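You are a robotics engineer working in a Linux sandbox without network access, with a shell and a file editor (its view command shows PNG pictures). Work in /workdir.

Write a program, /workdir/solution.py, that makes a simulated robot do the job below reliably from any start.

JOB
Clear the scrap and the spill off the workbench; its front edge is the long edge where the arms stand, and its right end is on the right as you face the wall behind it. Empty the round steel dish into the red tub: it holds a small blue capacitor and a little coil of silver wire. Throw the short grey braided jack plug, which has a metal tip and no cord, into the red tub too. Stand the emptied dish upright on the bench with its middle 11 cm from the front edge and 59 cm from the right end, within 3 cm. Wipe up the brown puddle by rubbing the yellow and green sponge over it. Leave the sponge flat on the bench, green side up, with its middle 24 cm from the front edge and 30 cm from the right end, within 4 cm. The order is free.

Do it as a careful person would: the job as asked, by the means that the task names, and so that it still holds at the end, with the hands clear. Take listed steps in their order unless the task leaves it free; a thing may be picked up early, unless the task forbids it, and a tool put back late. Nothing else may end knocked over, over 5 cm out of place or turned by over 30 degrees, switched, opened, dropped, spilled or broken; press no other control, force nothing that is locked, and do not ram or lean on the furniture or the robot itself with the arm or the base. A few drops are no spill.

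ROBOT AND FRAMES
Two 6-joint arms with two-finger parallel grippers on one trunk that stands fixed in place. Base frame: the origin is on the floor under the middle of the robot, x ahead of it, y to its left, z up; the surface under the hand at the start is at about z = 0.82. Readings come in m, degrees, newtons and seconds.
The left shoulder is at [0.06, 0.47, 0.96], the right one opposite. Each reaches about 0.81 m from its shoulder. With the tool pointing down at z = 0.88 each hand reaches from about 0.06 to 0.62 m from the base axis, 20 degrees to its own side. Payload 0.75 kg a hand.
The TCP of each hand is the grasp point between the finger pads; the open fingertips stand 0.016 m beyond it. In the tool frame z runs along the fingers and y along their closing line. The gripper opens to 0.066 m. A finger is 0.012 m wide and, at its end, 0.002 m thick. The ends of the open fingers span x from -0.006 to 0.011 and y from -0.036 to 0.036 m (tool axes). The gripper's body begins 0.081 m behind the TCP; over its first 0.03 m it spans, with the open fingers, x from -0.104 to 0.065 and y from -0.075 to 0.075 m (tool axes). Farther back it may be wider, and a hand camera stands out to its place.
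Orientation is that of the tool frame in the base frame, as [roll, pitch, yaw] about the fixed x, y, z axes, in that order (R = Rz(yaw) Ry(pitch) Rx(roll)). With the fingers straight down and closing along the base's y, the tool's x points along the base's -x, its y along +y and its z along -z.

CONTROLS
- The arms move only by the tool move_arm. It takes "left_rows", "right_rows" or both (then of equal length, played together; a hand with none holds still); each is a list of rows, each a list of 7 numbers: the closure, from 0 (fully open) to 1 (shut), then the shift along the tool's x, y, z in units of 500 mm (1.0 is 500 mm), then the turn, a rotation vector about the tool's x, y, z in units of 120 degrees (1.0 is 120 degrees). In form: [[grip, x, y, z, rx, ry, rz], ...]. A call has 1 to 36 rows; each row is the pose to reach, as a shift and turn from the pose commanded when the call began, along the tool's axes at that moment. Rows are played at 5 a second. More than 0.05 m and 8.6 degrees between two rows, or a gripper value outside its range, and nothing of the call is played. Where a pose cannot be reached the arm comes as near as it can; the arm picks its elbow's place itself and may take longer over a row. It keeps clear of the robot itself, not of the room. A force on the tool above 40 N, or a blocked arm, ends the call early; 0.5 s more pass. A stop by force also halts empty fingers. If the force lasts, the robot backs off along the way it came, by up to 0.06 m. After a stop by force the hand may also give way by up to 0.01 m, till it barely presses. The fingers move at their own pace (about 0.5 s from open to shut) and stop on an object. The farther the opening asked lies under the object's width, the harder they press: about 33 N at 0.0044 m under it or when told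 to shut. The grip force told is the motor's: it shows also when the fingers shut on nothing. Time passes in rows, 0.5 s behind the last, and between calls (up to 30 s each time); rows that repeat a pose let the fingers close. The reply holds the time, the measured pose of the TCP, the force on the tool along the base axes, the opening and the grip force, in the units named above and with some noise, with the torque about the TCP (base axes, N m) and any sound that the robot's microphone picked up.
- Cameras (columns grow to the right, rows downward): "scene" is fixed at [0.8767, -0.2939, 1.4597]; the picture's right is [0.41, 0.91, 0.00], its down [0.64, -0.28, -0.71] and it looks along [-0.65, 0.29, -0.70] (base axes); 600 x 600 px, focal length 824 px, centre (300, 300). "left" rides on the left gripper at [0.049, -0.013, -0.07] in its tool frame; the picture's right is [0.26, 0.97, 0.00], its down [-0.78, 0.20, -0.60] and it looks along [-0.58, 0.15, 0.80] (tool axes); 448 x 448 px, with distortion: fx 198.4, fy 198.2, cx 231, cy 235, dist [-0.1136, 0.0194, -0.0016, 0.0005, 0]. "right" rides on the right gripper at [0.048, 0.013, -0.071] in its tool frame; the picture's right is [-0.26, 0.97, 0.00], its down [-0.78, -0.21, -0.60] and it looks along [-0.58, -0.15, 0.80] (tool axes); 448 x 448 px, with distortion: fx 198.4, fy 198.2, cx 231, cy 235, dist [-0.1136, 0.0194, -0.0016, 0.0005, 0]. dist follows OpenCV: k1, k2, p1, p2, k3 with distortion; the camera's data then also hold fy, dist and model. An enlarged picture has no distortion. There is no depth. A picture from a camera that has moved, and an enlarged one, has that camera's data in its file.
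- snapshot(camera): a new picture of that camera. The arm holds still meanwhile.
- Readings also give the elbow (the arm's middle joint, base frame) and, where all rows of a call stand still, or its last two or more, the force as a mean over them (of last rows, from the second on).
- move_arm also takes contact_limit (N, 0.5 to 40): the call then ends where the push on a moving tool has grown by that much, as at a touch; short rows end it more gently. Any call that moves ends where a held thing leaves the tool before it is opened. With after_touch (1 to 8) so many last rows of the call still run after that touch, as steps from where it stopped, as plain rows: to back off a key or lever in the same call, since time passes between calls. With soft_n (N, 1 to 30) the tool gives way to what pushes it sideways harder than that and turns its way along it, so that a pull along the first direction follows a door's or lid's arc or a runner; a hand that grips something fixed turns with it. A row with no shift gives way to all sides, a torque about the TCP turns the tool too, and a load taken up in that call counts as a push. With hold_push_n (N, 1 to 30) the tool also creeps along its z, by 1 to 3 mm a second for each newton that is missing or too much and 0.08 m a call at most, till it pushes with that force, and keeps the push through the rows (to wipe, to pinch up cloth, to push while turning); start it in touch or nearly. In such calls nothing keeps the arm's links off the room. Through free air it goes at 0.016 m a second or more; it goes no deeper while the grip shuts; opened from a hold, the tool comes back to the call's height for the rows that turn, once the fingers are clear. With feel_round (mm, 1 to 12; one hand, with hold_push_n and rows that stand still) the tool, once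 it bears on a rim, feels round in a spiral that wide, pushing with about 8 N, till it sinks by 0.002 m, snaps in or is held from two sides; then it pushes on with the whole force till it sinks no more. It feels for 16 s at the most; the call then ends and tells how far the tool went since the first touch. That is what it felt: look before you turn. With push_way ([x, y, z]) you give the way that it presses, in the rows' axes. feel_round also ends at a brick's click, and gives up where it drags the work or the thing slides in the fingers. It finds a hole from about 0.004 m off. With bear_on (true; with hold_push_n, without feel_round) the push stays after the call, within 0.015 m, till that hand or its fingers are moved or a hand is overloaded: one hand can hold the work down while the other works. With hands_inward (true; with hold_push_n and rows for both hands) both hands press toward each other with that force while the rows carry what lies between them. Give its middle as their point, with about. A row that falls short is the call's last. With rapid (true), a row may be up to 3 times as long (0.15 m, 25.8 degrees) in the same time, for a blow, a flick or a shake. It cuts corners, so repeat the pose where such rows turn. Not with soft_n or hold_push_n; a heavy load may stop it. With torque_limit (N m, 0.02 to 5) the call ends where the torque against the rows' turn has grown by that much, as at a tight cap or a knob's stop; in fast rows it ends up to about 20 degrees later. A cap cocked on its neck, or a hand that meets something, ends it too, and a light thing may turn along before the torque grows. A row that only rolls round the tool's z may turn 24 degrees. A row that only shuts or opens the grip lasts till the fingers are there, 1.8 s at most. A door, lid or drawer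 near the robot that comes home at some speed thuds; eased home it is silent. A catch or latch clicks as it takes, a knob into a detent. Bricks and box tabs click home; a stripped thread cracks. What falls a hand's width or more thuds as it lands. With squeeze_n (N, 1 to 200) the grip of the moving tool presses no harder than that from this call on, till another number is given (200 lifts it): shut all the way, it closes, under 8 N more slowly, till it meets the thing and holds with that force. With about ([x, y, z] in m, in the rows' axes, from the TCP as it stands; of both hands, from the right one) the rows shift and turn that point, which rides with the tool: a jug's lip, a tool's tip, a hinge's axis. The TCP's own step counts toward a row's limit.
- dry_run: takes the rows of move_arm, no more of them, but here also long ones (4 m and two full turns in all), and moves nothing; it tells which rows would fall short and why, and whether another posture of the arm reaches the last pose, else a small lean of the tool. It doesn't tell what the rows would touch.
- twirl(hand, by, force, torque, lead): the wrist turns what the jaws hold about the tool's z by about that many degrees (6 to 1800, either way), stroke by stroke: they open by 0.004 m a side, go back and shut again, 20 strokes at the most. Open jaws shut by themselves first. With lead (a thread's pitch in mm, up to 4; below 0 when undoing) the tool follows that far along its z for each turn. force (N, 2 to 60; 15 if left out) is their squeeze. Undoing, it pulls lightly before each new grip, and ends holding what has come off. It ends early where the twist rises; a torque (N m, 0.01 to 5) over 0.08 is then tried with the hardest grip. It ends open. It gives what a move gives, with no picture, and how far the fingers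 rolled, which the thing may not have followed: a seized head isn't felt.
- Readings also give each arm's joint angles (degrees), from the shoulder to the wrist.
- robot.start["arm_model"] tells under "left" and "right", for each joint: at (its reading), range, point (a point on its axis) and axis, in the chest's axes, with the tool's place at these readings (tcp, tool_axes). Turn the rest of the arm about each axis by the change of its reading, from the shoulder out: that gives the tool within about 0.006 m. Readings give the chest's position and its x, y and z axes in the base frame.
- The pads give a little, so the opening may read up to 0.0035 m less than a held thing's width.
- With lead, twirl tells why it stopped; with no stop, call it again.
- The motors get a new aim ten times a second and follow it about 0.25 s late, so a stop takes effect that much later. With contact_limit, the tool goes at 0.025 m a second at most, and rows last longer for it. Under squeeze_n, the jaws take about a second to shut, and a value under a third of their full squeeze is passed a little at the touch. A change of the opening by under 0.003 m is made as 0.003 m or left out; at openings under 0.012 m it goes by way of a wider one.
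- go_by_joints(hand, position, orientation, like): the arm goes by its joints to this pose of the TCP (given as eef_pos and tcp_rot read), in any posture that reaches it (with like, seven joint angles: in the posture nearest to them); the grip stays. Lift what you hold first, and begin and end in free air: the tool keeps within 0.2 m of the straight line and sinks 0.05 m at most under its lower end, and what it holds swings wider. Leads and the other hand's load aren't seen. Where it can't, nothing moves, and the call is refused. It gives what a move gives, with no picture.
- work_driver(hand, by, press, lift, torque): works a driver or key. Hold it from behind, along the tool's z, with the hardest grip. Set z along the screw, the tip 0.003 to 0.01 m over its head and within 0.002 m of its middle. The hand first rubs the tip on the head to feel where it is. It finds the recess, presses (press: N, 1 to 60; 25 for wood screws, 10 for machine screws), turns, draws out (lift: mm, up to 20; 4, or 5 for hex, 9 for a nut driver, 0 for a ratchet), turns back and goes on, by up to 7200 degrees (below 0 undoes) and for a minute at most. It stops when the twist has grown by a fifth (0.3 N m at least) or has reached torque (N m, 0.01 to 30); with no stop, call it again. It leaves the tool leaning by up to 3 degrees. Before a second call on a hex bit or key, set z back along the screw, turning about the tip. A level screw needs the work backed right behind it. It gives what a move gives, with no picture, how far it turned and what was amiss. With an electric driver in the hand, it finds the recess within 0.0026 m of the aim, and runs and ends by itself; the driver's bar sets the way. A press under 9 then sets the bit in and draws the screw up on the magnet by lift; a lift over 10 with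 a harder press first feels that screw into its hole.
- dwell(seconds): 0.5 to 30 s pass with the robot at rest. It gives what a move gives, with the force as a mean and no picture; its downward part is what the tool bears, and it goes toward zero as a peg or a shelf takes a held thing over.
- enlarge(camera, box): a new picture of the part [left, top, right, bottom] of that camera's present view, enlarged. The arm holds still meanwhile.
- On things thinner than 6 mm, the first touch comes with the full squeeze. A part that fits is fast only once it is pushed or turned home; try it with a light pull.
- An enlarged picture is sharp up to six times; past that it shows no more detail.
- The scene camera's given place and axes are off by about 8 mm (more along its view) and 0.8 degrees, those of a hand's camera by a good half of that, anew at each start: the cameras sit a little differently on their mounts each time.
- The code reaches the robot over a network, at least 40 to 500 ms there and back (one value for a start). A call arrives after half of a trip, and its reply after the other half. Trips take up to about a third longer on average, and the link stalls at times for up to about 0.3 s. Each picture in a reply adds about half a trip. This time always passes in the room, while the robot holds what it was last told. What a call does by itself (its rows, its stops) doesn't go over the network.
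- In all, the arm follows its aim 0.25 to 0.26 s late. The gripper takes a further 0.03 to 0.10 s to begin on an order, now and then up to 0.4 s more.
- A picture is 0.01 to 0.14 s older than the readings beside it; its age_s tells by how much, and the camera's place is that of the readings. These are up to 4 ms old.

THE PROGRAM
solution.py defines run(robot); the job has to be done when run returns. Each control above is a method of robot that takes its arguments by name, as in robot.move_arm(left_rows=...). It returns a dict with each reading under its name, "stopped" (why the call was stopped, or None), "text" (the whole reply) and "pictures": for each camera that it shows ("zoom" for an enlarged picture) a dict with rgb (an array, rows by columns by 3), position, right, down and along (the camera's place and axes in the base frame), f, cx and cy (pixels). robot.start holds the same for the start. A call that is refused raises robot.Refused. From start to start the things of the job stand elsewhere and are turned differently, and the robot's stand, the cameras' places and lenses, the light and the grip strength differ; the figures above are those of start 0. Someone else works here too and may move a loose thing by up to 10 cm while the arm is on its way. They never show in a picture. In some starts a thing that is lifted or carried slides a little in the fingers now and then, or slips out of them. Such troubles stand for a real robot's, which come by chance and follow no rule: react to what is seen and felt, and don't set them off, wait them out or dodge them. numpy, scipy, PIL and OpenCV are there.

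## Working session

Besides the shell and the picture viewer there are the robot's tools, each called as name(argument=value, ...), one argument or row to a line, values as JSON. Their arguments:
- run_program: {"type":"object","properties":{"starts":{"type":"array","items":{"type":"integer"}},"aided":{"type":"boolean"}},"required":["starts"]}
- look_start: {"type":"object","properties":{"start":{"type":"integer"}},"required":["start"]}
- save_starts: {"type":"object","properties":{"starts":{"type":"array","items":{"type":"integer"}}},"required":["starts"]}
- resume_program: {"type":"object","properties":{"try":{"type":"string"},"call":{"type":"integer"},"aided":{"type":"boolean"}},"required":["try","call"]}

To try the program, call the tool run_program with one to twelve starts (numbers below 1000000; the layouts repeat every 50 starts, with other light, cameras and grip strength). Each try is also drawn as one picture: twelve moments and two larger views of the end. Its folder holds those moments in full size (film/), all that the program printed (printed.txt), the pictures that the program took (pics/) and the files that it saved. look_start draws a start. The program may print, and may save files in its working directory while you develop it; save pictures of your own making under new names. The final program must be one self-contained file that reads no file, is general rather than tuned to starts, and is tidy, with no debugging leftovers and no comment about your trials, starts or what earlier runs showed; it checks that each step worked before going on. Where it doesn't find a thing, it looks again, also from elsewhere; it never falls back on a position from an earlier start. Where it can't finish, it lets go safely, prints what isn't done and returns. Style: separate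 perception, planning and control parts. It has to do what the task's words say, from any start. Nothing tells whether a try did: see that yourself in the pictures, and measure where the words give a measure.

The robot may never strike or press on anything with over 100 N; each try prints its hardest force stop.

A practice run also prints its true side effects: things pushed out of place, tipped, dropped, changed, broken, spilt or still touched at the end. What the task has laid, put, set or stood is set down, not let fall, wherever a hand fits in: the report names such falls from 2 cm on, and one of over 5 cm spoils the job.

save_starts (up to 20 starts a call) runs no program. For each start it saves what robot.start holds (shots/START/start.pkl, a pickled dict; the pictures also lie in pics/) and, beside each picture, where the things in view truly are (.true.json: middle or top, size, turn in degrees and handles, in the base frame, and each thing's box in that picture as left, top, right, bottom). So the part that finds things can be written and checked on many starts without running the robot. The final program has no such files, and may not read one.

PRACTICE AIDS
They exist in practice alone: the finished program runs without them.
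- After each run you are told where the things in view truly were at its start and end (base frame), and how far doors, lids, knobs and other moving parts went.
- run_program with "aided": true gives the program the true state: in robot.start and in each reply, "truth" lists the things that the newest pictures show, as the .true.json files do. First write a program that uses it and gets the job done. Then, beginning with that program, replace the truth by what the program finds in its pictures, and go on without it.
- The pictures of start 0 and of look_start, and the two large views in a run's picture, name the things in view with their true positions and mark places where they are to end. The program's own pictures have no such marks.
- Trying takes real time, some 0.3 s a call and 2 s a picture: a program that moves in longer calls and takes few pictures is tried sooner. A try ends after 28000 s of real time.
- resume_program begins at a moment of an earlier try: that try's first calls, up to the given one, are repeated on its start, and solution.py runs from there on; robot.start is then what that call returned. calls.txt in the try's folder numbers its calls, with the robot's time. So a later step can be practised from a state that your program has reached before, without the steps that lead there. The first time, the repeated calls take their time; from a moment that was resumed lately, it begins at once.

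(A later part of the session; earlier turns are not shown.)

```bash
cd /workdir; cat src/20_plan.py
```

```text
# ---------------------------------------------------------------- planning: reach and clearance

def excess(value, easy, limit):
    """Zero up to easy, one at limit, and prohibitive beyond it."""
    share = np.maximum((value - easy) / (limit - easy), 0)
    return np.where(share > 1, 100 + share, share ** 2)


FEASIBLE = 100  # plans that cost less break no limit
EASY = 2.2  # plans that cost less keep well away from all limits


def cheapest(options):
    """The best of some plans, each of which begins with its cost."""
    return min(options, key=lambda option: option[0])


class Arm:
    """One arm's geometry, and how its true tool pose lies against the readings."""

    def __init__(self, model, chest, camera):
        points = np.array(model["point"]) + chest
        self.camera = camera  # in the tool frame
        self.shoulder = points[1]
        self.upper, self.fore = distance(points[1], points[3]), distance(points[3], points[5])
        self.hand = distance(points[5], np.add(model["tcp"], chest))
        self.offset, self.twist = np.zeros(3), np.eye(3)

    def true(self, read):
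        return Pose(read.p + self.offset, self.twist @ read.R)

    def as_read(self, true):
        return Pose(true.p - self.offset, self.twist.T @ true.R)

    def outward(self, xy):
        """The heading from the shoulder to a place."""
        return bearing(np.asarray(xy)[..., :2] - self.shoulder[:2])

    def joints(self, read):
        """The angles at waist, shoulder and elbow and the wrist's swivel, bend and roll for poses as read."""
        wrist = read.p - self.hand * read.R[..., 2]
        out, up = np.linalg.norm(wrist[..., :2] - self.shoulder[:2], axis=-1), wrist[..., 2] - self.shoulder[2]
        cosine = (out ** 2 + up ** 2 - self.upper ** 2 - self.fore ** 2) / (2 * self.upper * self.fore)
        elbow = np.arccos(np.clip(cosine, -1, 1))
        lean = np.arctan2(out, up) - np.arctan2(self.fore * np.sin(elbow), self.upper + self.fore * np.cos(elbow))
        waist = self.outward(wrist)
        m = np.swapaxes(turn(UP, waist) @ turn(Y_AXIS, np.degrees(lean + elbow)), -1, -2) @ read.R
        rest = [lean, elbow, np.arctan2(m[..., 1, 2], m[..., 0, 2]), np.arccos(np.clip(m[..., 2, 2], -1, 1)),
                np.arctan2(m[..., 2, 1], -m[..., 2, 0])]
        return np.stack([waist, *np.degrees(rest)], -1)

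    def forearm(self, joints):
        """The forearm's pose at the wrist, its z pointing away from the elbow."""
        waist, lean, elbow = np.moveaxis(joints[..., :3], -1, 0)
        upper, fore = (turn(UP, waist) @ turn(Y_AXIS, angle) for angle in (lean, lean + elbow))
        return Pose(self.shoulder + self.upper * upper[..., 2] + self.fore * fore[..., 2], fore)

    def tool(self, joints):
        swivel, bend, roll = np.moveaxis(joints[..., 3:], -1, 0)
        forearm = self.forearm(joints)
        orientation = forearm.R @ turn(UP, swivel) @ turn(Y_AXIS, bend) @ turn(UP, roll)
        return Pose(forearm.p + self.hand * orientation[..., 2], orientation)

    def links(self, poses):
        """Points along the forearm."""
        return self.forearm(self.joints(self.as_read(poses))) @ np.outer([0, -0.08, -0.16], UP)

    def strain(self, poses):
        """The cost of poses by how near the joints come to their ends. A straight elbow reads friction as force."""
        _, lean, elbow, swivel, bend, roll = np.moveaxis(self.joints(self.as_read(poses)), -1, 0)
        return (3 * excess(-elbow, -54, -25) + excess(elbow, 130, 145) + excess(lean, 62, 77)
                + excess(-bend, -38, -16) + excess(bend, 105, 121)
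                + excess(np.abs(swivel), 90, 160) + excess(np.abs(roll), 90, 165))


def tool_orientation(yaw, tilt=0.0, lean_heading=None):
    """Fingers down, closing across the heading yaw, then tilted so that they point towards lean_heading (or yaw)."""
    axis = at_height(heading((yaw if lean_heading is None else lean_heading) - 90.0), -BENCH_Z)
    return turn(axis, tilt) @ turn(UP, yaw) @ FINGERS_DOWN


def tool_yaw(poses):
    return bearing(poses.R[..., 1]) - 90


def finger_points(opening):
    """Points on the fingers' hull in the tool frame, from the tips up."""
    back = np.array([0, 0.008, 0.016, 0.026, 0.038, 0.052, 0.07])
    return np.array([(x, side * (opening / 2 + y), FINGERTIP - 0.001 - b) for b in back for side in (-1, 1)
                     for x in (-0.005 - 0.3 * b, 0.006 + 0.22 * b) for y in (0, 0.002 + 0.48 * b)])


def box_points(xs, ys, zs):
    return [(x, y, z) for x in xs for y in ys for z in zs]


# The fingers' rail, the housing behind it, the camera in front of it, and the wrist.
BODY_POINTS = np.array(box_points((-0.035, 0.035), (-0.075, -0.037, 0, 0.037, 0.075), (-0.081, -0.111))
                       + box_points((-0.104, -0.07), (-0.025, 0.025), (-0.088, -0.135))
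                       + box_points((0.065,), (-0.03, 0, 0.03), (-0.06, -0.111))
                       + [(0.04 * c, 0.04 * s, -0.17) for c, s in heading(np.arange(0, 360, 60))])
FOREARM_RADIUS = 0.045
PLATFORM_FRONT, PLATFORM_TOP = 0.19, 0.90
CRUISE_Z = BENCH_Z + TUB.height + FINGERTIP + 0.025  # an empty hand passes over the tub wherever that may be
SAFE_Z = 1.10  # and here it passes over the bottle


def hull_points(shape):
    """Points round the foot and the top of a shape, in its own frame."""
    spokes = heading(np.arange(15, 360, 30.0))
    ring = np.sign(spokes) * (np.array([shape.length, shape.width]) / 2 - shape.corner) + shape.corner * spokes
    ring = np.r_[ring, (ring + np.roll(ring, 1, axis=0)) / 2]
    return np.concatenate([np.c_[ring, np.full(len(ring), z)] for z in (0, shape.height)])


def keep_out(edges):
    """The back of the bench and its right rear corner, where tall tools and bottles are kept, as solid things."""
    parts = [((0.42, 0.9), (-0.1, 1.6), 0.15),  # from the front edge, from the right end, height
             ((0.275, 0.9), (-0.1, 0.13), 0.23)]
    return [Thing(Shape(np.ptp(deep), np.ptp(along), 0.0, height), edges.place(np.mean(deep), np.mean(along)),
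                  bearing(edges.inward)) for deep, along, height in parts]


class Room:
    """What stands in the way."""

    def __init__(self, things):
        self.things = [thing for thing in things if thing is not None]

    def plus(self, *things):
        return Room([*self.things, *things])

    def gap(self, points):
        """The least distance of each set of points from the things and from the robot's own platform."""
        gaps = [np.maximum(points[..., 0] - PLATFORM_FRONT, points[..., 2] - PLATFORM_TOP)]
        for thing in self.things:
            gaps.append(np.maximum(thing.outside(points), points[..., 2] - BENCH_Z - thing.shape.height))
        return np.min(gaps, axis=0).min(-1)

    def cost(self, arm, poses, opening, load=None, touched=(), margin=0.0):
        """The cost of tool poses by reach and clearance.

        Fingers and load may come near the things in touched; the hand's body keeps an added margin from all things.
        """
        whole = self.plus(*touched)
        body, links = poses @ BODY_POINTS, arm.links(poses)
        body_gap = np.minimum(whole.gap(body) - margin, body[..., 2].min(-1) - BENCH_Z)
        link_gap = np.minimum(whole.gap(links), links[..., 2].min(-1) - BENCH_Z) - FOREARM_RADIUS
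        low_points = finger_points(opening) if load is None else np.r_[finger_points(opening), load]
        return (arm.strain(poses) + excess(-body_gap, -0.03, -0.004) + excess(-link_gap, -0.05, -0.01)
                + excess(-self.gap(poses @ low_points), -0.018, -0.002))


def arm_yaw(arm, pose):
    """The tool's yaw, counted so that the way from one value to another stays within the wrist's range."""
    outward = arm.outward(pose.p)
    return outward + wrapped(tool_yaw(pose) - outward)


def route(arm, room, start, goal, opening, load=None):
    """The cost and the poses of a path of the form up, across, down. A load stays as low as it can.

    Where the straight way is out of reach, the path bows toward the shoulder.
    """
    swing = arm_yaw(arm, goal) - arm_yaw(arm, start)
    unswung = Pose(goal.p, turn(UP, -swing) @ goal.R)
    shares = np.linspace(0, 1, 3 + int(max(distance(start.p, goal.p) / 0.015, abs(swing) / 8)))
    across = Pose.stack([start.toward(unswung, share) for share in shares])
    across = Pose(across.p, turn(UP, swing * shares) @ across.R)
    inward = at_height(-heading(arm.outward(across.p)) * np.sin(np.pi * shares)[:, None], -BENCH_Z)
    lowest = max(min(start.p[2], goal.p[2]), CRUISE_Z if load is None else BENCH_Z)
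    options = []
    for least, bow in product(lowest + np.arange(0, 0.15, 0.01), (0, 0.03, 0.07)):
        path = across.shifted(np.maximum(least - across.p[:, 2:], 0) * UP + bow * inward)
        cost = room.cost(arm, path, opening, load)[1:].max() + 4 * (least - BENCH_Z) + 6 * bow
        options.append((cost, [path[k] for k in range(len(shares))] + [goal]))
    return cheapest(options)


# ---------------------------------------------------------------- planning: the steps

class Grasp(NamedTuple):
    """A way of taking a thing. Poses are the tool's, in the thing's frame."""
    cost: float
    hand: str
    opening: float
    stages: list  # on the way on to the thing; the first two are for looking at it
    grip: Pose  # once the fingers have closed


def with_tips_at(xy, height, orientation, opening):
    """The tool pose with the middle of its fingertips over xy and their lowest corner at this height."""
    tips = finger_points(opening)[:8] @ orientation.T
    return Pose(at_height(xy, height - tips[:, 2].min()) - FINGERTIP * orientation[:, 2] * (1, 1, 0), orientation)


def plan_park(arm, eye):
    """A resting pose with the arm drawn in, and swung to the robot's middle as far as the eye needs to see the bench."""
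    sights = Grid((0.19, -0.32), (0.60, 0.42), 0.02).points().reshape(-1, 1, 3) - eye
    options = []
    for yaw in -np.sign(arm.shoulder[1]) * np.arange(15, 76, 15):
        pose = Pose(np.r_[arm.shoulder[:2] + 0.225 * heading(yaw), SAFE_Z], tool_orientation(yaw))
        parts = np.r_[pose @ BODY_POINTS, pose @ finger_points(FULL_OPENING), arm.links(pose)] - eye
        passing = np.linalg.norm(np.cross(sights, parts), axis=-1) / np.linalg.norm(sights, axis=-1)
        options.append((np.mean(passing.min(1) < FOREARM_RADIUS) + abs(yaw) / 2000, pose))
    return cheapest(options)[1]


def plan_view(arms, room, xy, height):
    """A tool pose whose camera sees a place from this height and about straight above; as (cost, hand, pose)."""
    options, rim = [], at_height(xy + 0.05 * heading(np.arange(0, 360, 15)))
    ways = product(range(-160, 161, 20), range(0, 51, 10), (0, 0.02, 0.035))
    for (hand, arm), (swing, tilt, short) in product(arms.items(), ways):
        outward = arm.outward(xy)
        orientation = tool_orientation(outward + swing, tilt, outward)
        pose = Pose(at_height(xy - short * heading(outward), height) - orientation @ arm.camera.p, orientation)
        rays = pose.inverse() @ rim - arm.camera.p
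        off_axis = np.degrees(np.arccos(rays @ arm.camera.R[:, 2] / np.linalg.norm(rays, axis=1)))
        x, y, _ = (arm.camera.p + rays * (FINGERTIP - arm.camera.p[2]) / rays[:, 2:]).T
        hidden = np.mean((off_axis > 46) | ((np.abs(y) > FULL_OPENING / 2 - 0.003) & (x < 0.011)))
        options.append((room.cost(arm, pose, FULL_OPENING) + 6 * hidden + 15 * short + abs(swing) / 400, hand, pose))
    return cheapest(options)


def pinch_opening(shape):
    return shape.width + 0.019


def plan_pinch(arms, room, thing, tub):
    """The best grasp across the width of a small thing, if possible by a hand that also reaches the tub."""
    grasps, opening = [], pinch_opening(thing.shape)
    drops = {hand: plan_drop(arm, room, tub, finger_points(opening))[0] for hand, arm in arms.items()}
    room = room.plus(tub)
    for (hand, arm), yaw in product(arms.items(), thing.yaw + np.arange(0, 360, 30 if thing.shape.round else 180)):
        leans = [(tilt, yaw) for tilt in (0, 12, -12, 24, -24, 36)] + list(product((8, 16), (yaw + 90, yaw - 90)))
        for tilt, lean_heading in leans:
            pose = with_tips_at(thing.xy, 0.0, tool_orientation(yaw, tilt, lean_heading), opening)
            poses = [pose.raised(height) for height in (0.065, 0.035, 0.012, 0)]
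            cost = room.cost(arm, Pose.stack(poses), opening, touched=[thing]).max()
            cost += min(drops[hand], FEASIBLE / 2) / 3 + (abs(tilt) / 30 if lean_heading == yaw else tilt / 8)
            stages = [thing.pose.inverse() @ pose for pose in poses]
            grasps.append(Grasp(cost, hand, opening, stages, stages[-1]))
    return cheapest(grasps)


DROP_OPENING = 0.022


def plan_drop(arm, room, tub, load):
    """The cost, and the tool's poses over the tub and in it, for letting go of a small thing with the points load."""
    options, outward = [], arm.outward(tub.xy)
    points = np.r_[finger_points(DROP_OPENING), load]
    for tilt, swing, height in product(range(0, 41, 10), (0, -30, 30), (0.02, 0.028, 0.036, 0.046)):
        place = tub.xy + heading(outward) * np.tan(np.radians(tilt)) * (TUB.height - height) / 2
        pose = with_tips_at(place, height, tool_orientation(outward + swing, tilt, outward), DROP_OPENING)
        pose = pose.raised(max(BENCH_Z + 0.012 - (pose @ points)[:, 2].min(), 0))
        placed = pose @ points
        free = np.maximum(-tub.outside(placed) - 0.003, placed[:, 2] - BENCH_Z - TUB.height).min()
        poses = [pose.raised(BENCH_Z + TUB.height + 0.02 - placed[:, 2].min()), pose]
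        cost = room.cost(arm, Pose.stack(poses), DROP_OPENING, touched=[tub]).max()
        options.append((cost + excess(-free, -0.016, -0.006) + 25 * height + tilt / 60, poses))
    return cheapest(options)


DISH_OPENING = 0.022
DISH_HOVER = 0.05
POUR_TILTS = np.arange(0, 131, 10)
POUR_YAWS = np.arange(-140, 141, 10)


def rim_grip(tilt, side):
    """The tool's pose in the dish's frame for a grip on its wall; the fingers point along x, tilted from upright."""
    tip_height = 0.011
    place = (0.55 * (DISH.height - tip_height) * np.tan(np.radians(tilt)), side * (DISH.corner - 0.002))
    return with_tips_at(place, tip_height, tool_orientation(0.0, tilt), 0.0).raised(-BENCH_Z)


def plan_stand(arm, room, thing, grip, content=None):
    """The yaw that best suits taking or leaving a thing with this grip, clear of its content; as (cost, Thing)."""
    yaws = np.arange(0, 360, 7.5)
    poses = Pose(np.tile(at_height(thing.xy), (len(yaws), 1)), turn(UP, yaws)) @ grip
    costs = np.maximum(*(room.cost(arm, poses.raised(up), DISH_OPENING, touched=[thing]) for up in (0, DISH_HOVER)))
    costs += np.abs(wrapped(tool_yaw(poses) - arm.outward(thing.xy))) / 300
    if content is not None:
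        gap = content.outside(poses @ finger_points(DISH_OPENING)[:16]).min(-1)
        costs += np.clip(1 - gap / 0.008, 0, 1.5)
    return costs.min(), replace(thing, yaw=yaws[costs.argmin()])


def plan_pour(arm, room, tub, grip):
    """The cost and the tool's poses for tipping the held dish over the tub, from level to past upright.

    For each part of the rim that could serve as the lip, the dish's yaw along the way is found by dynamic programming.
    """
    load = grip.inverse() @ hull_points(DISH)[::2]
    tilts = POUR_TILTS[:, None] + 0.0 * POUR_YAWS
    yaws = arm.outward(tub.xy) - tool_yaw(grip) + POUR_YAWS + 0.0 * tilts
    apart = np.abs(np.subtract.outer(POUR_YAWS, POUR_YAWS))
    options = []
    for lip_angle in bearing(grip.p) + np.arange(80, 281, 20):
        lip = np.r_[DISH.corner * heading(lip_angle), DISH.height]
        orientations = turn(UP, yaws) @ turn(np.r_[heading(lip_angle + 90), 0], tilts)
        lips = at_height(tub.xy - 0.012 * heading(yaws + lip_angle), TUB.height + 0.016)
        lips[..., 2] += DISH.height * np.maximum(np.cos(np.radians(tilts)), 0) + np.maximum(0.008 - tilts / 5000, 0)
        tools = Pose(lips - orientations @ lip, orientations) @ grip
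        lifts = np.maximum(BENCH_Z + 0.028 - (tools @ BODY_POINTS)[..., 2].min(-1), 0)
        tools = tools.shifted(lifts[..., None] * UP)
        costs = room.plus(tub).cost(arm, tools, 0.005, load, margin=0.018) + excess(lifts, 0, 0.045) * 4
        wrist = arm.joints(arm.as_read(tools))[..., 3:]
        total, ways = costs[0], []
        for k in range(1, len(POUR_TILTS)):
            swing = np.abs(wrist[k, :, None] - wrist[k - 1, None, :]).max(-1)
            step = total + excess(apart, 0, 21) / (2 if POUR_TILTS[k] < 70 else 1) + excess(swing, 15, 45)
            ways.append(step.argmin(1))
            total = step.min(1) + costs[k]
        columns = [total.argmin()]
        for way in ways[::-1]:
            columns.insert(0, way[columns[0]])
        cost = total.min() if total.min() >= FEASIBLE else total.min() / 5
        options.append((cost, [tools[k, column] for k, column in enumerate(columns)]))
    return cheapest(options)


def plan_dish_grasp(arms, room, dish, capacitor, destination, tub=None):
    """The best grasp for bringing the dish to a place, by way of a pour into the tub if one is given."""
    options = []
    for (hand, arm), tilt, side in product(arms.items(), (20, 32, 42), (-1, 1)):
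        grip = rim_grip(tilt, side)
        cost, turned = plan_stand(arm, room.plus(tub), dish, grip, capacitor)
        cost += plan_stand(arm, room.plus(tub), Thing(DISH, destination), sagged(grip))[0] + tilt / 100
        stages = [dish.pose.inverse() @ turned.pose @ grip.raised(height) for height in (DISH_HOVER, 0.03, 0)]
        options.append((Grasp(cost, hand, DISH_OPENING, stages, stages[-1]), sagged(grip)))
    best = None
    for grasp, grip in sorted(options, key=lambda option: option[0].cost):
        if best is not None and grasp.cost >= best.cost:
            break
        if tub is not None and grasp.cost < FEASIBLE:
            grasp = grasp._replace(cost=grasp.cost + plan_pour(arms[grasp.hand], room, tub, grip)[0])
        best = cheapest([grasp, best or grasp])
    return best


def clear_place(room, shape, goal, leeway):
    """The place within leeway of the goal that keeps a thing clear of the others, whichever way it is turned."""
    places = Grid.around(goal, leeway, leeway / 8).points().reshape(-1, 3)
    away = np.linalg.norm(places[:, :2] - goal, axis=1)
    gaps = room.gap(places[:, None]) - shape.length / 2
    best = np.argmax(np.where(away <= leeway, np.minimum(gaps, 0.018) - 0.3 * away, -1))
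    if gaps[best] < 0.002:
        raise Failed("something stands in its place")
    return places[best, :2]


SPONGE_GRIP = 0.042
# The sponge is as wide as the open jaws. One finger goes down beside it and keeps nudging it while the other follows.
# For each stage: the roll, and how far the first fingertip is beside the sponge and over its top.
STRADDLE = [(18, 0.005, 0.035), (18, 0.005, 0.008), (18, 0.005, -0.009), (18, -0.002, -0.009),
            (0, -0.006, -0.009), (0, -0.008, -0.02)]


def sponge_reach(arm, places, grip):
    """The strain of bringing the held sponge to all these places at the one yaw that suits them best."""
    sponges = Pose(at_height(places)[:, None], turn(UP, np.arange(0, 360, 15.0)))
    tools = sponges @ grip
    return arm.strain(Pose(tools.p, np.broadcast_to(tools.R, tools.p.shape + (3,)))).max(0).min()


def plan_straddle(arms, room, sponge, errands):
    """The best way of getting a finger down either side of the sponge; errands are sets of places to reach with it."""
    grasps = []
    for (hand, arm), yaw, tilt, side in product(arms.items(), (0, 180), (0, 12, -12, 24, -24, 34, -34), (-1, 1)):
        level = tool_orientation(yaw, tilt)
        tip = np.array([0, side * np.sign(level[1, 1]) * FULL_OPENING / 2, FINGERTIP - 0.001])
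        ahead = level[0, 2] * 0.012
        stages = []
        for roll, beside, over in STRADDLE:
            orientation = turn(X_AXIS, -side * roll) @ level
            place = np.array([ahead, side * (FULL_OPENING / 2 + beside), SPONGE.height + over])
            stages.append(Pose(place - orientation @ tip, orientation))
        cost = room.cost(arm, sponge.pose @ Pose.stack(stages), FULL_OPENING, touched=[sponge]).max() + abs(tilt) / 30
        grip = Pose(stages[-1].p * (1, 0, 1), level)
        cost += sum(sponge_reach(arm, places, grip) for places in errands)
        grasps.append(Grasp(cost, hand, FULL_OPENING, stages, grip))
    return cheapest(grasps)


def plan_wipe(arm, room, spill, grip):
    """The cost and the tool's poses for rubbing the held sponge to and fro over the places in spill."""
    edges = np.r_[finger_points(SPONGE_GRIP), grip.inverse() @ hull_points(SPONGE)]
    spill = spill[::len(spill) // 400 + 1]
    options = [(np.inf, None)]
    for yaw in np.arange(0, 360, 15):
        axes = heading(np.array([yaw, yaw + 90]))
        low, high = (spill @ axes.T).min(0), (spill @ axes.T).max(0)
        middle, half = (low + high) / 2, np.maximum((high - low) / 2 - (0.022, 0.0), (0, 0.022))
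        if arm.strain(Thing(SPONGE, middle @ axes, yaw).pose @ grip) >= FEASIBLE:
            continue
        stroke = np.linspace(-half[1], half[1], int(half[1] / 0.003))
        lanes = np.linspace(-half[0], half[0], int(np.ceil(half[0] / 0.014)) + 1)
        wanted = (middle + [(lane, side) for lane in lanes for side in (*stroke, *stroke[::-1])]) @ axes
        places = Grid.around(middle @ axes, 0.1, 0.004).points().reshape(-1, 3)
        tools = Pose(places, np.tile(turn(UP, yaw), (len(places), 1, 1))) @ grip
        usable = np.flatnonzero((room.gap(tools @ edges) > 0.009) & (arm.strain(tools) < FEASIBLE))
        if not len(usable):
            continue
        chosen = usable[np.linalg.norm(wanted[:, None] - places[usable, :2], axis=-1).argmin(1)]
        passes = (Thing(SPONGE, np.zeros(2), yaw).outside(spill[:, None] - places[chosen, :2]) < -0.006).sum(1)
        cost = room.cost(arm, tools[chosen], SPONGE_GRIP).max() + 60 * np.mean(np.maximum(1 - passes / 8, 0))
        cost += 100 * max(np.linalg.norm(np.diff(places[chosen], axis=0), axis=-1).max() - 0.03, 0)
        options.append((cost, [tools[k] for k in chosen[::2]]))
    return cheapest(options)


def plan_sponge_rest(arm, room, xy, grip):
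    """The cost, the sponge at rest, and the shift that draws the open jaws off along its length."""
    options = []
    for yaw, way in product(np.arange(0, 360, 15), (-1, 1)):
        sponge = Thing(SPONGE, xy, yaw)
        pose, shift = sponge.pose @ grip, np.r_[way * 0.074 * heading(yaw), 0]
        poses = Pose.stack([pose, pose.shifted(shift / 2), pose.shifted(shift), pose.shifted(shift).raised(0.04)])
        gap = room.gap(sponge.pose @ hull_points(SPONGE))
        cost = room.cost(arm, poses, FULL_OPENING).max() + excess(-gap, -0.02, 0.0)
        options.append((cost + abs(wrapped(tool_yaw(pose))) / 90 + 8 * shift[0], sponge, shift))
    return cheapest(options)
```

```bash
cd /workdir; cat src/30_control.py
```

```text
# ---------------------------------------------------------------- control

class Stopped(Failed):
    """A move ended early."""

    def __init__(self, reason):
        super().__init__(reason)
        row = re.search(r"row (\d+)", reason)
        self.rows_played = int(row[1]) - 1 if row else 0
        self.slip = "held thing" in reason


@dataclass(eq=False)
class Load:
    """A held thing: where it was taken, the grip it was taken with, and the grip as it is now."""
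    name: str
    origin: Thing
    first_grip: Pose
    grip: Pose

    @property
    def points(self):
        return self.grip.inverse() @ hull_points(self.origin.shape)


class Hand:
    """Moves one tool along true poses, taking up the sag and the play that weight and friction give its joints."""
    PLAY = np.array([0.22, 1.15, 0.45, 0.2, 0.25, 0.15])
    SAG = np.array([0, 4.5, 0, 0, 0, 0])  # for each metre that the wrist stands out
    ROWS_A_CALL = 22

    def __init__(self, robot, readings, name):
        self.robot, self.readings, self.name = robot, readings, name
        self.given_mount = self.read.inverse() @ View(readings["pictures"][name]).pose
        self.arm = Arm(readings["arm_model"][name], np.array(readings["chest position"]), self.given_mount)
        self.aim = self._holding_aim(self.arm.joints(self.read))  # the joint angles last commanded
        self.aimed_opening = FULL_OPENING
        self.load = None

    @property
    def read(self):
        orientation = Rotation.from_euler("xyz", self.readings[self.name + "_tcp_rot"], degrees=True).as_matrix()
        return Pose(np.array(self.readings[self.name + "_eef_pos"]), orientation)

    @property
    def pose(self):
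        return self.arm.true(self.read)

    @property
    def opening(self):
        return self.readings[self.name + "_width"]

    @property
    def holds(self):
        return self.opening > 0.0012 and self.readings[self.name + "_gripper_force"] > 2.5

    @property
    def bears(self):
        """Whether the tool or its load rests on something: the upward force is more than the joints' friction."""
        return self.readings[self.name + "_force"][2] > 12.5

    def _holding_aim(self, joints):
        """The command that just bears the arm's weight at these joint angles."""
        return joints - self.SAG * distance(self.arm.forearm(joints).p[:2], self.arm.shoulder[:2])

    def _send(self, steps):
        closure = float(np.clip(1 - self.aimed_opening / FULL_OPENING, 0, 1))
        rows = [np.r_[closure, step.p / 0.5, turn_between(np.eye(3), step.R) / 120].tolist() for step in steps]
        try:
            reply = self.robot.move_arm(**{self.name + "_rows": rows})
        except self.robot.Refused as refusal:
            raise Failed(f"the {self.name} arm refused a move: {refusal}") from refusal
        self.readings.update(reply)
        if reply["stopped"]:
            self.aim = self.arm.joints(self.read)
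            raise Stopped(reply["stopped"])

    def _play(self, poses):
        """One call. Each joint's command leads it by its play, in the direction in which it is to go."""
        joints = self.arm.joints(self.read)
        lead = np.clip(wrapped(self.aim - self._holding_aim(joints)), -self.PLAY, self.PLAY)
        commanded, steps = self.arm.tool(self._holding_aim(joints) + lead).inverse(), []
        for goal in self.arm.joints(self.arm.as_read(Pose.stack(poses))):
            joints, lead = goal, np.clip(lead + 6 * wrapped(goal - joints), -self.PLAY, self.PLAY)
            steps.append(commanded @ self.arm.tool(self._holding_aim(joints) + lead))
        self._send(steps)
        reached = self._holding_aim(self.arm.joints(self.read))
        driven = np.abs(lead) >= self.PLAY
        self.aim = reached + np.where(driven, lead, wrapped(self._holding_aim(joints) + lead - reached))

    def follow(self, path, step=0.02, swing=5.0):
        """Goes through the poses of a path, by at most this step and this swing in a row. Fails if the load is lost."""
        poses, slips = [self.pose], 0
        for goal in path:
            start = poses[-1]
            angle = np.linalg.norm(turn_between(start.R, goal.R))
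            count = int(max(distance(start.p, goal.p) / step, angle / swing)) + 1
            poses += [start.toward(goal, (k + 1) / count) for k in range(count)]
        del poses[0]
        while poses:
            played = self.ROWS_A_CALL
            try:
                self._play(poses[:played])
            except Stopped as stop:
                played, slips = max(stop.rows_played - 1, 0), slips + 1
                if not stop.slip or slips > 12:
                    raise
                self.set_opening(self.aimed_opening)
            if self.load and not self.holds:
                raise Failed(f"the {self.load.name} is not in the fingers")
            del poses[:played]

    def go(self, *path, step=0.004, swing=5.0, tolerance=0.002):
        """Goes slowly along a path and corrects what is left of the way, unless the tool has met something."""
        self.follow(path, step, swing)
        for _ in range(2):
            if distance(self.pose.p, path[-1].p) > tolerance and not self.bears:
                self.follow(path[-1:], 0.005)

    def set_opening(self, opening):
        """Moves the fingers and waits for them. A soft thing that gives way can end the call, so it is repeated."""
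        self.aimed_opening = opening
        for _ in range(4):
            with suppress(Stopped):
                return self._send([Pose(np.zeros(3), np.eye(3))] * 5)


class Cameras:
    """Takes pictures and ties them to one map of the bench."""

    def __init__(self, robot):
        self.robot = robot
        self.map = None
        self.tints = {}
        self.scene_pose = View(robot.start["pictures"]["scene"]).pose
        self.latest = None  # the last whole view, and the hand that took it

    def _take(self, camera):
        view = View(self.robot.snapshot(camera=camera)["pictures"][camera], self.tints.get(camera))
        self.tints[camera] = view.tint
        return view

    def scene(self):
        self.latest = self._take("scene").at(self.scene_pose), None
        return self.latest[0]

    def glance(self, hand):
        """The view from a hand at its pose as read, and the tool's pose as read."""
        view = self._take(hand.name)
        return view, view.pose @ hand.given_mount.inverse()

    def locate(self, hand, view, read, searches):
        """Finds the true pose of a hand's view and learns from it how the arm's readings err. None if it can't.

        Each search is a reach in cells of the map, and a guess of how much higher the hand is than it seems.
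        """
        mount = hand.arm.camera
        view.fingers = finger_mask(view, mount, hand.opening)
        for reach, higher in searches:
            located = self.map.locate(view.at(hand.arm.true(read).raised(higher) @ mount), reach)
            if located is not None:
                true = located.pose @ mount.inverse()
                hand.arm.offset, hand.arm.twist = true.p - read.p, true.R @ read.R.T
                return located
        return None

    def look(self, hand):
        """The view from a hand at its true pose, or failing that at the pose last learnt."""
        view, read = self.glance(hand)
        located = self.locate(hand, view, read, [(22, 0), (60, 0), (40, -0.015), (40, 0.015)])
        self.latest = located or view.at(hand.arm.true(read) @ hand.arm.camera), hand
        return self.latest[0]

    def tool_in_latest(self):
        """The true pose of the tool that took the latest view."""
        view, hand = self.latest
        return view.pose @ hand.arm.camera.inverse()

    def zoom(self, point, radius):
        """An enlarged picture of what lies round a point in the latest view."""
        view, hand = self.latest
        camera, size = hand.name if hand else "scene", view.rgb.shape[0]
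        side = int(np.clip(2 * radius * view.focal[0] / distance(point, view.pose.p), size / 6, size))
        left, top = np.clip(np.round(view.project(point) - side / 2), 0, size - side).astype(int).tolist()
        picture = self.robot.enlarge(camera=camera, box=[left, top, left + side, top + side])["pictures"]["zoom"]
        close = View(picture, view.tint).at(view.pose)
        if hand:
            close.fingers = finger_mask(close, hand.arm.camera, hand.opening)
        return close
```

```bash
cd /workdir; cat src/40_job.py
```

```text
# ---------------------------------------------------------------- the job: getting about and finding things

SURVEY_PLACES = {"right": [(0.33, -0.16, 1.06), (0.36, -0.33, 1.10), (0.31, -0.44, 1.11)],
                 "left": [(0.35, 0.065, 1.035), (0.38, 0.30, 1.04)]}
SEARCH_PLACES = [np.array(place) for place in product((0.30, 0.46), (-0.2, 0.02, 0.24))]
SEARCH_RADIUS = 0.14
FINDERS = {"tub": find_tubs, "dish": find_dishes, "sponge": find_sponges,
           "plug": find_plugs, "capacitor": find_capacitors, "coil": find_coils}
SCRAP = ("plug", "capacitor", "coil")
SCRAP_DEPTH = 0.35  # what lies farther from the front edge is not taken for scrap


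class Workcell:
    """The robot at the bench: what it knows of the things, how it finds them and how it gets about."""

    def __init__(self, robot):
        readings = dict(robot.start)
        self.hands = {name: Hand(robot, readings, name) for name in HANDS}
        self.arms = {name: hand.arm for name, hand in self.hands.items()}
        self.cameras = Cameras(robot)
        self.parked = {name: plan_park(arm, self.cameras.scene_pose.p) for name, arm in self.arms.items()}
        self.survey_shots = []
        self.edges = None
        self.things = {}  # those that rest on the bench, as last seen
        self.first_seen = {}
        self.clutter = []  # the small things that lay about before the work began

    def room(self, *without):
        return Room(keep_out(self.edges)).plus(*(thing for name, thing in self.things.items() if name not in without))

    def travel(self, hand, goal):
        load = hand.load.points if hand.load else None
        _, path = route(hand.arm, self.room(), hand.pose, goal, hand.aimed_opening, load)
        hand.follow(path, 0.012 if hand.load else 0.02)

    def park(self, but=None):
        """Takes the empty hands out of the way and out of the scene camera's view of the bench."""
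        for hand in self.hands.values():
            if hand is not but and not hand.load and distance(hand.pose.p, self.parked[hand.name].p) > 0.05:
                if hand.pose.p[2] < CRUISE_Z:
                    hand.follow([hand.pose.raised(CRUISE_Z - hand.pose.p[2])], 0.008)
                hand.aimed_opening = FULL_OPENING
                self.travel(hand, self.parked[hand.name])

    def survey(self):
        """Calibrates the cameras against each other and finds the bench's edges. Each call adds new views."""
        cameras, shots = self.cameras, self.survey_shots
        aside = len(shots) * np.array([0.003, -0.003, 0.001])
        self.hands["right"].follow([self.hands["right"].pose.raised(max(SAFE_Z - self.hands["right"].pose.p[2], 0))])
        for name, places in SURVEY_PLACES.items():
            hand = self.hands[name]
            for place in places:
                hand.follow([Pose(place + aside, FINGERS_DOWN)], 0.025)
                shots.append((hand, *cameras.glance(hand)))
            hand.follow([self.parked[name]], 0.025)
            views = [view for owner, view, _ in shots if owner is hand]
            mounts = [calibrate_mount(view, hand.given_mount, hand.opening) for view in views]
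            mounts = [mount for mount in mounts if mount is not None] or [hand.given_mount]
            hand.arm.camera = min(mounts, key=lambda mount: sum(distance(mount.p, other.p) for other in mounts))
        scene = cameras.scene()
        cameras.map = BenchMap(scene)
        ties = [(view.at(read @ hand.arm.camera), read.p, cameras.locate(hand, view, read, [(70, 0)]))
                for hand, view, read in shots]
        cameras.scene_pose = adjust_scene_camera(scene, [tie for tie in ties if tie[2] is not None])
        scene = scene.at(cameras.scene_pose)
        cameras.map = BenchMap(scene)
        located = [(hand, cameras.locate(hand, view, read, [(50, 0)])) for hand, view, read in shots]
        located = [(hand, view) for hand, view in located if view is not None]
        if len({hand.name for hand, _ in located}) < len(HANDS):
            raise Failed("a hand's pictures don't match the scene camera's")
        for _, view in located:
            cameras.map.add(view)
        self.edges = find_edges([scene, *(view for _, view in located)])
        if self.edges is None:
            raise Failed("the bench's edges don't show")
        self.clutter = find_capacitors(scene) + [found[0] for found in strays(scene, Grid(*WORK_AREA), 0.003)]

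    def lies_free(self, name, thing):
        """Whether scrap lies by itself on the front of the bench. Of what lay there at first, only the plug counts."""
        from_front, from_right = self.edges.measure(thing.xy)
        is_new = all(distance(thing.xy, old.xy) > 0.012 for old in self.clutter)
        is_plug = name == "plug" and distance(thing.xy, self.first_seen.get(name, thing).xy) < 0.02
        return (0 < from_front < SCRAP_DEPTH and from_right > 0 and (is_new or is_plug)
                and self.room(name).gap(at_height(thing.xy)[None]) > 0.003)

    def spot(self, view, name):
        """Notes a thing's place if the view shows it, and says whether it does. Scrap seen from afar is enlarged."""
        known = self.things.get(name)
        found = FINDERS[name](view, known.xy, SEARCH_RADIUS) if known else FINDERS[name](view)
        for thing in sorted(found, key=lambda thing: bool(known) and distance(thing.xy, known.xy) > 0.015):
            if name in SCRAP and not self.lies_free(name, thing):
                continue
            if name in SCRAP and distance(view.pose.p, at_height(thing.xy)) > 0.3:
                thing = next(iter(FINDERS[name](self.cameras.zoom(at_height(thing.xy), 0.06), thing.xy, 0.015)), None)
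            if thing:
                self.things[name] = thing.turned_like(known or thing)
                self.first_seen.setdefault(name, thing)
                return True
        return False

    def look_down_on(self, xy, height):
        """The view of a hand's camera from straight over a place."""
        cost, name, pose = plan_view(self.arms, self.room(), xy, height)
        if cost >= FEASIBLE:
            raise Failed("no hand gets there to look")
        hand = self.hands[name]
        self.park(but=hand)
        hand.aimed_opening = FULL_OPENING
        self.travel(hand, pose)
        self.cameras.look(hand)
        hand.follow([pose], 0.008)
        return self.cameras.look(hand)

    def views(self, near=None):
        """Ever more thorough looks at the bench, beginning round a place if one is given."""
        places = SEARCH_PLACES
        if near is not None:
            places = [near, *(place for place in places if distance(place, near) < 0.22)]
        with suppress(Failed):
            self.park()
        yield self.cameras.scene()
        for place in places:
            yield self.cameras.zoom(at_height(place), 0.16)
        for place in places:
            with suppress(Failed):
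                yield self.look_down_on(place, 0.26)

    def search(self, name):
        """Looks for a thing from wherever it takes, and says whether it is found."""
        known = self.things.get(name)
        return any(self.spot(view, name) for view in self.views(known.xy if known else None))

    def seek(self, name):
        if not self.search(name):
            raise Failed(f"the {name} is nowhere to be seen")
        return self.things[name]

    def unmoved(self, hand, name):
        """Looks at a thing from the hand, or else from the scene camera; says whether it is still where it was."""
        cameras, before, load = self.cameras, self.things[name], hand.load
        for look in (lambda: cameras.look(hand), cameras.scene, lambda: cameras.zoom(at_height(before.xy), 0.16)):
            view = look()
            if self.spot(view.hidden_by(hand.pose @ load.points) if load else view, name):
                after = self.things[name]
                return distance(before.xy, after.xy) < 0.01 and abs(after.yaw - before.yaw) < 15
        raise Failed(f"the {name} is out of sight")


# ---------------------------------------------------------------- the job: the steps

class Job:
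    """Looks at what is left to do and does the first such thing, until nothing is left."""
    TRIES = 6
    TRIES_IN_A_ROW = 3  # then the other steps get their turn, which may clear the way

    def __init__(self, robot):
        self.cell = Workcell(robot)
        self.cameras = self.cell.cameras
        self.lifted = set()
        self.in_tub = set()
        self.pours = 0
        self.puddle = None  # the places that it covered at first
        self.stains = None  # the places that are to be wiped
        self.rubbed = False
        self.needed = {self.cell.survey: "the whole job, since the bench could not be surveyed"}  # with what is amiss

    def goal(self, name):
        return self.cell.edges.place(*GOALS[name])

    # ------------------------------------------------------------ taking and leaving things

    def take(self, name, grasp, opening):
        """Goes on to a thing, closes the fingers to this opening and lifts it."""
        cell, hand = self.cell, self.cell.hands[grasp.hand]
        if grasp.cost >= FEASIBLE:
            raise Failed(f"there is no way to take the {name}")
        cell.park(but=hand)
        hand.aimed_opening = grasp.opening
        cell.travel(hand, cell.things[name].pose @ grasp.stages[0])
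        for stage in grasp.stages[1:3]:
            if not cell.unmoved(hand, name):
                raise Failed(f"the {name} has been moved")
            hand.go(cell.things[name].pose @ stage)
        thing = cell.things[name]
        if grasp.stages[3:]:
            hand.go(*(thing.pose @ stage for stage in grasp.stages[3:]), step=0.002, swing=2)
        self.cameras.look(hand)
        hand.set_opening(opening)
        if not hand.holds:
            raise Failed(f"the fingers missed the {name}")
        hand.load = Load(name, cell.things.pop(name), grasp.grip, grasp.grip)
        self.lifted.add(name)
        hand.go(hand.pose.raised(0.024), tolerance=0.005)
        return hand

    def measure_grip(self, hand):
        """Learns the hand's true pose and how the dish lies in it."""
        view = self.cameras.look(hand)
        if hand.load.name == "dish":
            hand.load.grip = find_held_dish(view, self.cameras.tool_in_latest(), hand.load.first_grip) or hand.load.grip

    def lower(self, hand, thing, opening):
        """Sets the load down so that it rests as thing does, and opens the fingers."""
        self.cell.travel(hand, (thing.pose @ hand.load.grip).raised(0.018))
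        self.measure_grip(hand)
        with suppress(Stopped):
            hand.go((thing.pose @ hand.load.grip).raised(-0.001), step=0.003)
        if (hand.pose @ hand.load.points)[:, 2].min() > BENCH_Z + 0.012:
            raise Failed(f"the {hand.load.name} doesn't come down to the bench")
        self.cell.things[hand.load.name], hand.load = thing, None
        hand.set_opening(opening)

    def put_down(self, hand, xy, leeway):
        """Leaves the load on a clear place within leeway of xy and takes the hand off it."""
        load, room = hand.load, self.cell.room()
        self.measure_grip(hand)
        thing = Thing(load.origin.shape, clear_place(room, load.origin.shape, xy, leeway))
        if load.name == "sponge":
            cost, thing, shift = plan_sponge_rest(hand.arm, room, thing.xy, load.grip)
            opening = FULL_OPENING
        else:
            cost, thing = plan_stand(hand.arm, room, thing, load.grip)
            shift, opening = np.zeros(3), hand.opening + 0.018
        if cost >= FEASIBLE:
            raise Failed(f"there is no way to put the {load.name} down there")
        self.lower(hand, thing, opening)
        hand.follow([hand.pose.shifted(shift), hand.pose.shifted(shift).raised(0.05)], 0.004)

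    def put_away(self, hand):
        """Leaves the dish or the sponge at its goal, and scrap where both hands reach it."""
        if hand.load.name in GOALS:
            self.put_down(hand, self.goal(hand.load.name), 0.012)
        else:
            self.put_down(hand, np.array([self.cell.edges.place(0.09, 0)[0], 0.0]), 0.06)

    def put_back(self, hand):
        self.put_down(hand, hand.load.origin.xy, 0.05)

    def let_go(self, hand):
        """Lowers the load where it is until it bears on something, and opens the fingers."""
        with suppress(Stopped):
            hand.follow([hand.pose.raised(BENCH_Z - (hand.pose @ hand.load.points)[:, 2].min())], 0.003)
        hand.set_opening(FULL_OPENING)

    def bring_to_tub(self, hand, plan):
        """Plans the tool's poses for the tub as it then stands, carries the load to the first, and returns them."""
        cell = self.cell
        for _ in range(3):
            cost, poses = plan(hand.arm, cell.room("tub"), cell.things["tub"], hand.load)
            if cost >= FEASIBLE:
                raise Failed(f"there is no way to bring the {hand.load.name} to the tub")
            cell.travel(hand, poses[0])
            if cell.unmoved(hand, "tub"):
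                self.measure_grip(hand)
                cost, adjusted = plan(hand.arm, cell.room("tub"), cell.things["tub"], hand.load)
                poses = adjusted if cost < FEASIBLE else poses
                cell.travel(hand, poses[0])
                return poses
        raise Failed("the tub keeps moving")

    def inspect_tub(self, *expected):
        """Notes which of the expected things lie in the tub; looks from a second place if one doesn't show."""
        cell = self.cell
        for height, aside in ((0.2, 0.0), (0.24, 0.025)):
            if not self.in_tub >= set(expected):
                cell.spot(cell.look_down_on(cell.things["tub"].xy + (0, aside), height), "tub")
                tub = cell.things["tub"]
                self.in_tub |= tub_contents(self.cameras.zoom(at_height(tub.xy), 0.07), tub) & set(expected)

    def recover(self):
        """After a failed step: puts down what is still held, notes where a lost thing went, and opens the fingers."""
        for hand in self.cell.hands.values():
            for way in (self.put_away, self.put_back, self.let_go):
                with suppress(*TROUBLES):
                    if hand.load and hand.holds:
                        hand.follow([hand.pose.raised(0.015)], 0.005)
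                        way(hand)
            if hand.load:
                below = (hand.pose @ hand.load.points).mean(0)[:2]
                self.cell.things[hand.load.name], hand.load = replace(hand.load.origin, xy=below), None
            if hand.aimed_opening < FULL_OPENING:
                hand.set_opening(min(hand.opening + 0.02, FULL_OPENING))

    # ------------------------------------------------------------ the steps

    def throw(self, name):
        cell = self.cell
        tub, thing = cell.seek("tub"), cell.seek(name)
        hand = self.take(name, plan_pinch(cell.arms, cell.room(name, "tub"), thing, tub), 0.0)
        over, inside = self.bring_to_tub(hand, lambda arm, room, tub, load: plan_drop(arm, room, tub, load.points))
        hand.follow([inside], 0.006)
        hand.load = None
        hand.set_opening(max(DROP_OPENING, hand.opening + 0.01))
        hand.follow([over], 0.006)
        self.inspect_tub(name)

    def throw_plug(self):
        if "plug" in self.lifted:
            self.inspect_tub("plug")
        if "plug" not in self.in_tub:
            self.throw("plug")

    def gather(self, name):
        """Deals with a thing from the dish that isn't in the tub: it lies on the bench, or else still in the dish."""
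        self.inspect_tub(name)
        if name in self.in_tub:
            return
        if self.cell.search(name):
            self.throw(name)
        elif self.pours < 2:
            self.empty_dish()
        else:
            raise Failed(f"the {name} is nowhere to be seen")

    def gather_capacitor(self):
        self.gather("capacitor")

    def gather_coil(self):
        self.gather("coil")

    def plan_dish(self, pour):
        cell = self.cell
        dish = cell.seek("dish")
        inside = find_capacitors(self.cameras.zoom(at_height(dish.xy, 0.015), 0.06), dish.xy, DISH.corner, 0.004)
        room, tub = (cell.room("dish", "tub"), cell.things["tub"]) if pour else (cell.room("dish"), None)
        return plan_dish_grasp(cell.arms, room, dish, next(iter(inside), None), self.goal("dish"), tub)

    def take_dish(self, grasp):
        hand = self.take("dish", grasp, 0.0)
        hand.load.grip = sagged(hand.load.grip)
        return hand

    def empty_dish(self):
        """Pours the dish out over the tub. If that is awkward from where it stands, it goes to its goal first."""
        self.cell.seek("tub")
        grasp = self.plan_dish(pour=True)
        if grasp.cost > EASY and distance(self.cell.things["dish"].xy, self.goal("dish")) > 0.03:
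            self.stand_dish()
            grasp = self.plan_dish(pour=True)
        hand = self.take_dish(grasp)
        self.measure_grip(hand)
        poses = self.bring_to_tub(hand, lambda arm, room, tub, load: plan_pour(arm, room, tub, load.grip))
        for part in (poses[:7], poses[7:10], poses[10:]):
            hand.follow(part, 0.008, 3)
            self.cameras.look(hand)
        self.pours += 1
        for part in (poses[8:], poses[:8]):
            hand.follow([pose.raised(0.012) for pose in reversed(part)], 0.012, 5)
            self.cameras.look(hand)
        self.put_away(hand)
        self.inspect_tub("capacitor", "coil")

    def stand_dish(self):
        self.put_away(self.take_dish(self.plan_dish(pour=False)))

    def take_sponge(self, *errands):
        cell = self.cell
        sponge = cell.seek("sponge")
        return self.take("sponge", plan_straddle(cell.arms, cell.room("sponge"), sponge, errands), SPONGE_GRIP)

    def wipe(self):
        cell = self.cell
        if self.stains is None:
            raise Failed("the puddle is nowhere to be seen")
        round_stains = self.stains[np.argmax(self.stains @ heading(np.arange(0, 360, 90)).T, axis=0)]
        hand = self.take_sponge(0.2 * self.stains.mean(0) + 0.8 * round_stains, self.goal("sponge")[None])
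        cost, strokes = plan_wipe(hand.arm, cell.room(), self.stains, hand.load.grip)
        if cost >= FEASIBLE:
            raise Failed("there is no way to rub the sponge over the puddle")
        cell.travel(hand, strokes[0].raised(0.015))
        self.cameras.look(hand)
        hand.follow([pose.raised(-0.004) for pose in strokes + strokes[::-1]], 0.015)
        self.rubbed = True
        hand.follow([strokes[0].raised(0.018)], 0.006)
        self.put_away(hand)

    def lay_sponge(self):
        self.put_away(self.take_sponge(self.goal("sponge")[None]))

    # ------------------------------------------------------------ the checks

    def check_puddle(self):
        """Says whether the puddle is gone, and notes what is to be wiped: the rests if they are small, or else all."""
        if self.puddle is None:
            found = (find_puddle(view) for view in self.cell.views())
            self.puddle = next((places for places in found if places is not None), None)
        if self.puddle is None:
            return False
        middle, things = self.puddle.mean(0), self.cell.things.values()
        stains, in_sight = find_stains(self.cameras.zoom(at_height(middle), 0.11), middle, things)
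        if in_sight < 0.92:
            with suppress(Failed):
                self.cell.look_down_on(middle, 0.22)
                stains = np.r_[stains, find_stains(self.cameras.zoom(at_height(middle), 0.11), middle, things)[0]]
                self.cell.park()
        self.stains = stains if self.rubbed and len(stains) < 1500 else np.r_[self.puddle, stains]
        return len(self.stains) < 70

    def review(self):
        """Looks at the bench and notes the steps that are still needed."""
        cell = self.cell
        with suppress(Failed):
            cell.park()
        scene = self.cameras.scene()
        seen = {name for name in ("tub", "dish", "sponge") if cell.spot(scene, name)}
        wiped = self.check_puddle()

        def placed(name, tolerance):
            with suppress(Failed):
                thing = cell.things[name] if name in seen else cell.seek(name)
                return distance(thing.xy, self.goal(name)) < tolerance

        checks = [("plug" in self.in_tub, self.throw_plug, "the jack plug is not seen in the tub"),
                  (self.pours > 0 or self.in_tub >= {"capacitor", "coil"}, self.empty_dish, "the dish is not emptied"),
                  ("capacitor" in self.in_tub, self.gather_capacitor, "the capacitor is not seen in the tub"),
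                  ("coil" in self.in_tub, self.gather_coil, "the coil is not seen in the tub"),
                  (placed("dish", 0.018), self.stand_dish, "the dish doesn't stand at its place"),
                  (wiped, self.wipe, "the puddle is not wiped up"),
                  (placed("sponge", 0.024), self.lay_sponge, "the sponge doesn't lie green side up at its place")]
        self.needed = {step: amiss for done, step, amiss in checks if not done}

    def attempt(self, step):
        try:
            step()
            return True
        except TROUBLES as trouble:
            print(f"{step.__name__}: {trouble}")
            self.recover()
            return False

    def run(self):
        tries = Counter()
        surveyed = any(self.attempt(self.cell.survey) for _ in range(3))
        while surveyed and any(self.attempt(self.review) for _ in range(3)):
            step = min(self.needed, key=lambda step: tries[step] // self.TRIES_IN_A_ROW, default=None)
            if step is None or tries[step] >= self.TRIES:
                break
            tries[step] += 1
            self.attempt(step)
        print(f"Not done: {'; '.join(self.needed.values())}." if self.needed else "Done.")


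def run(robot):
    Job(robot).run()
```

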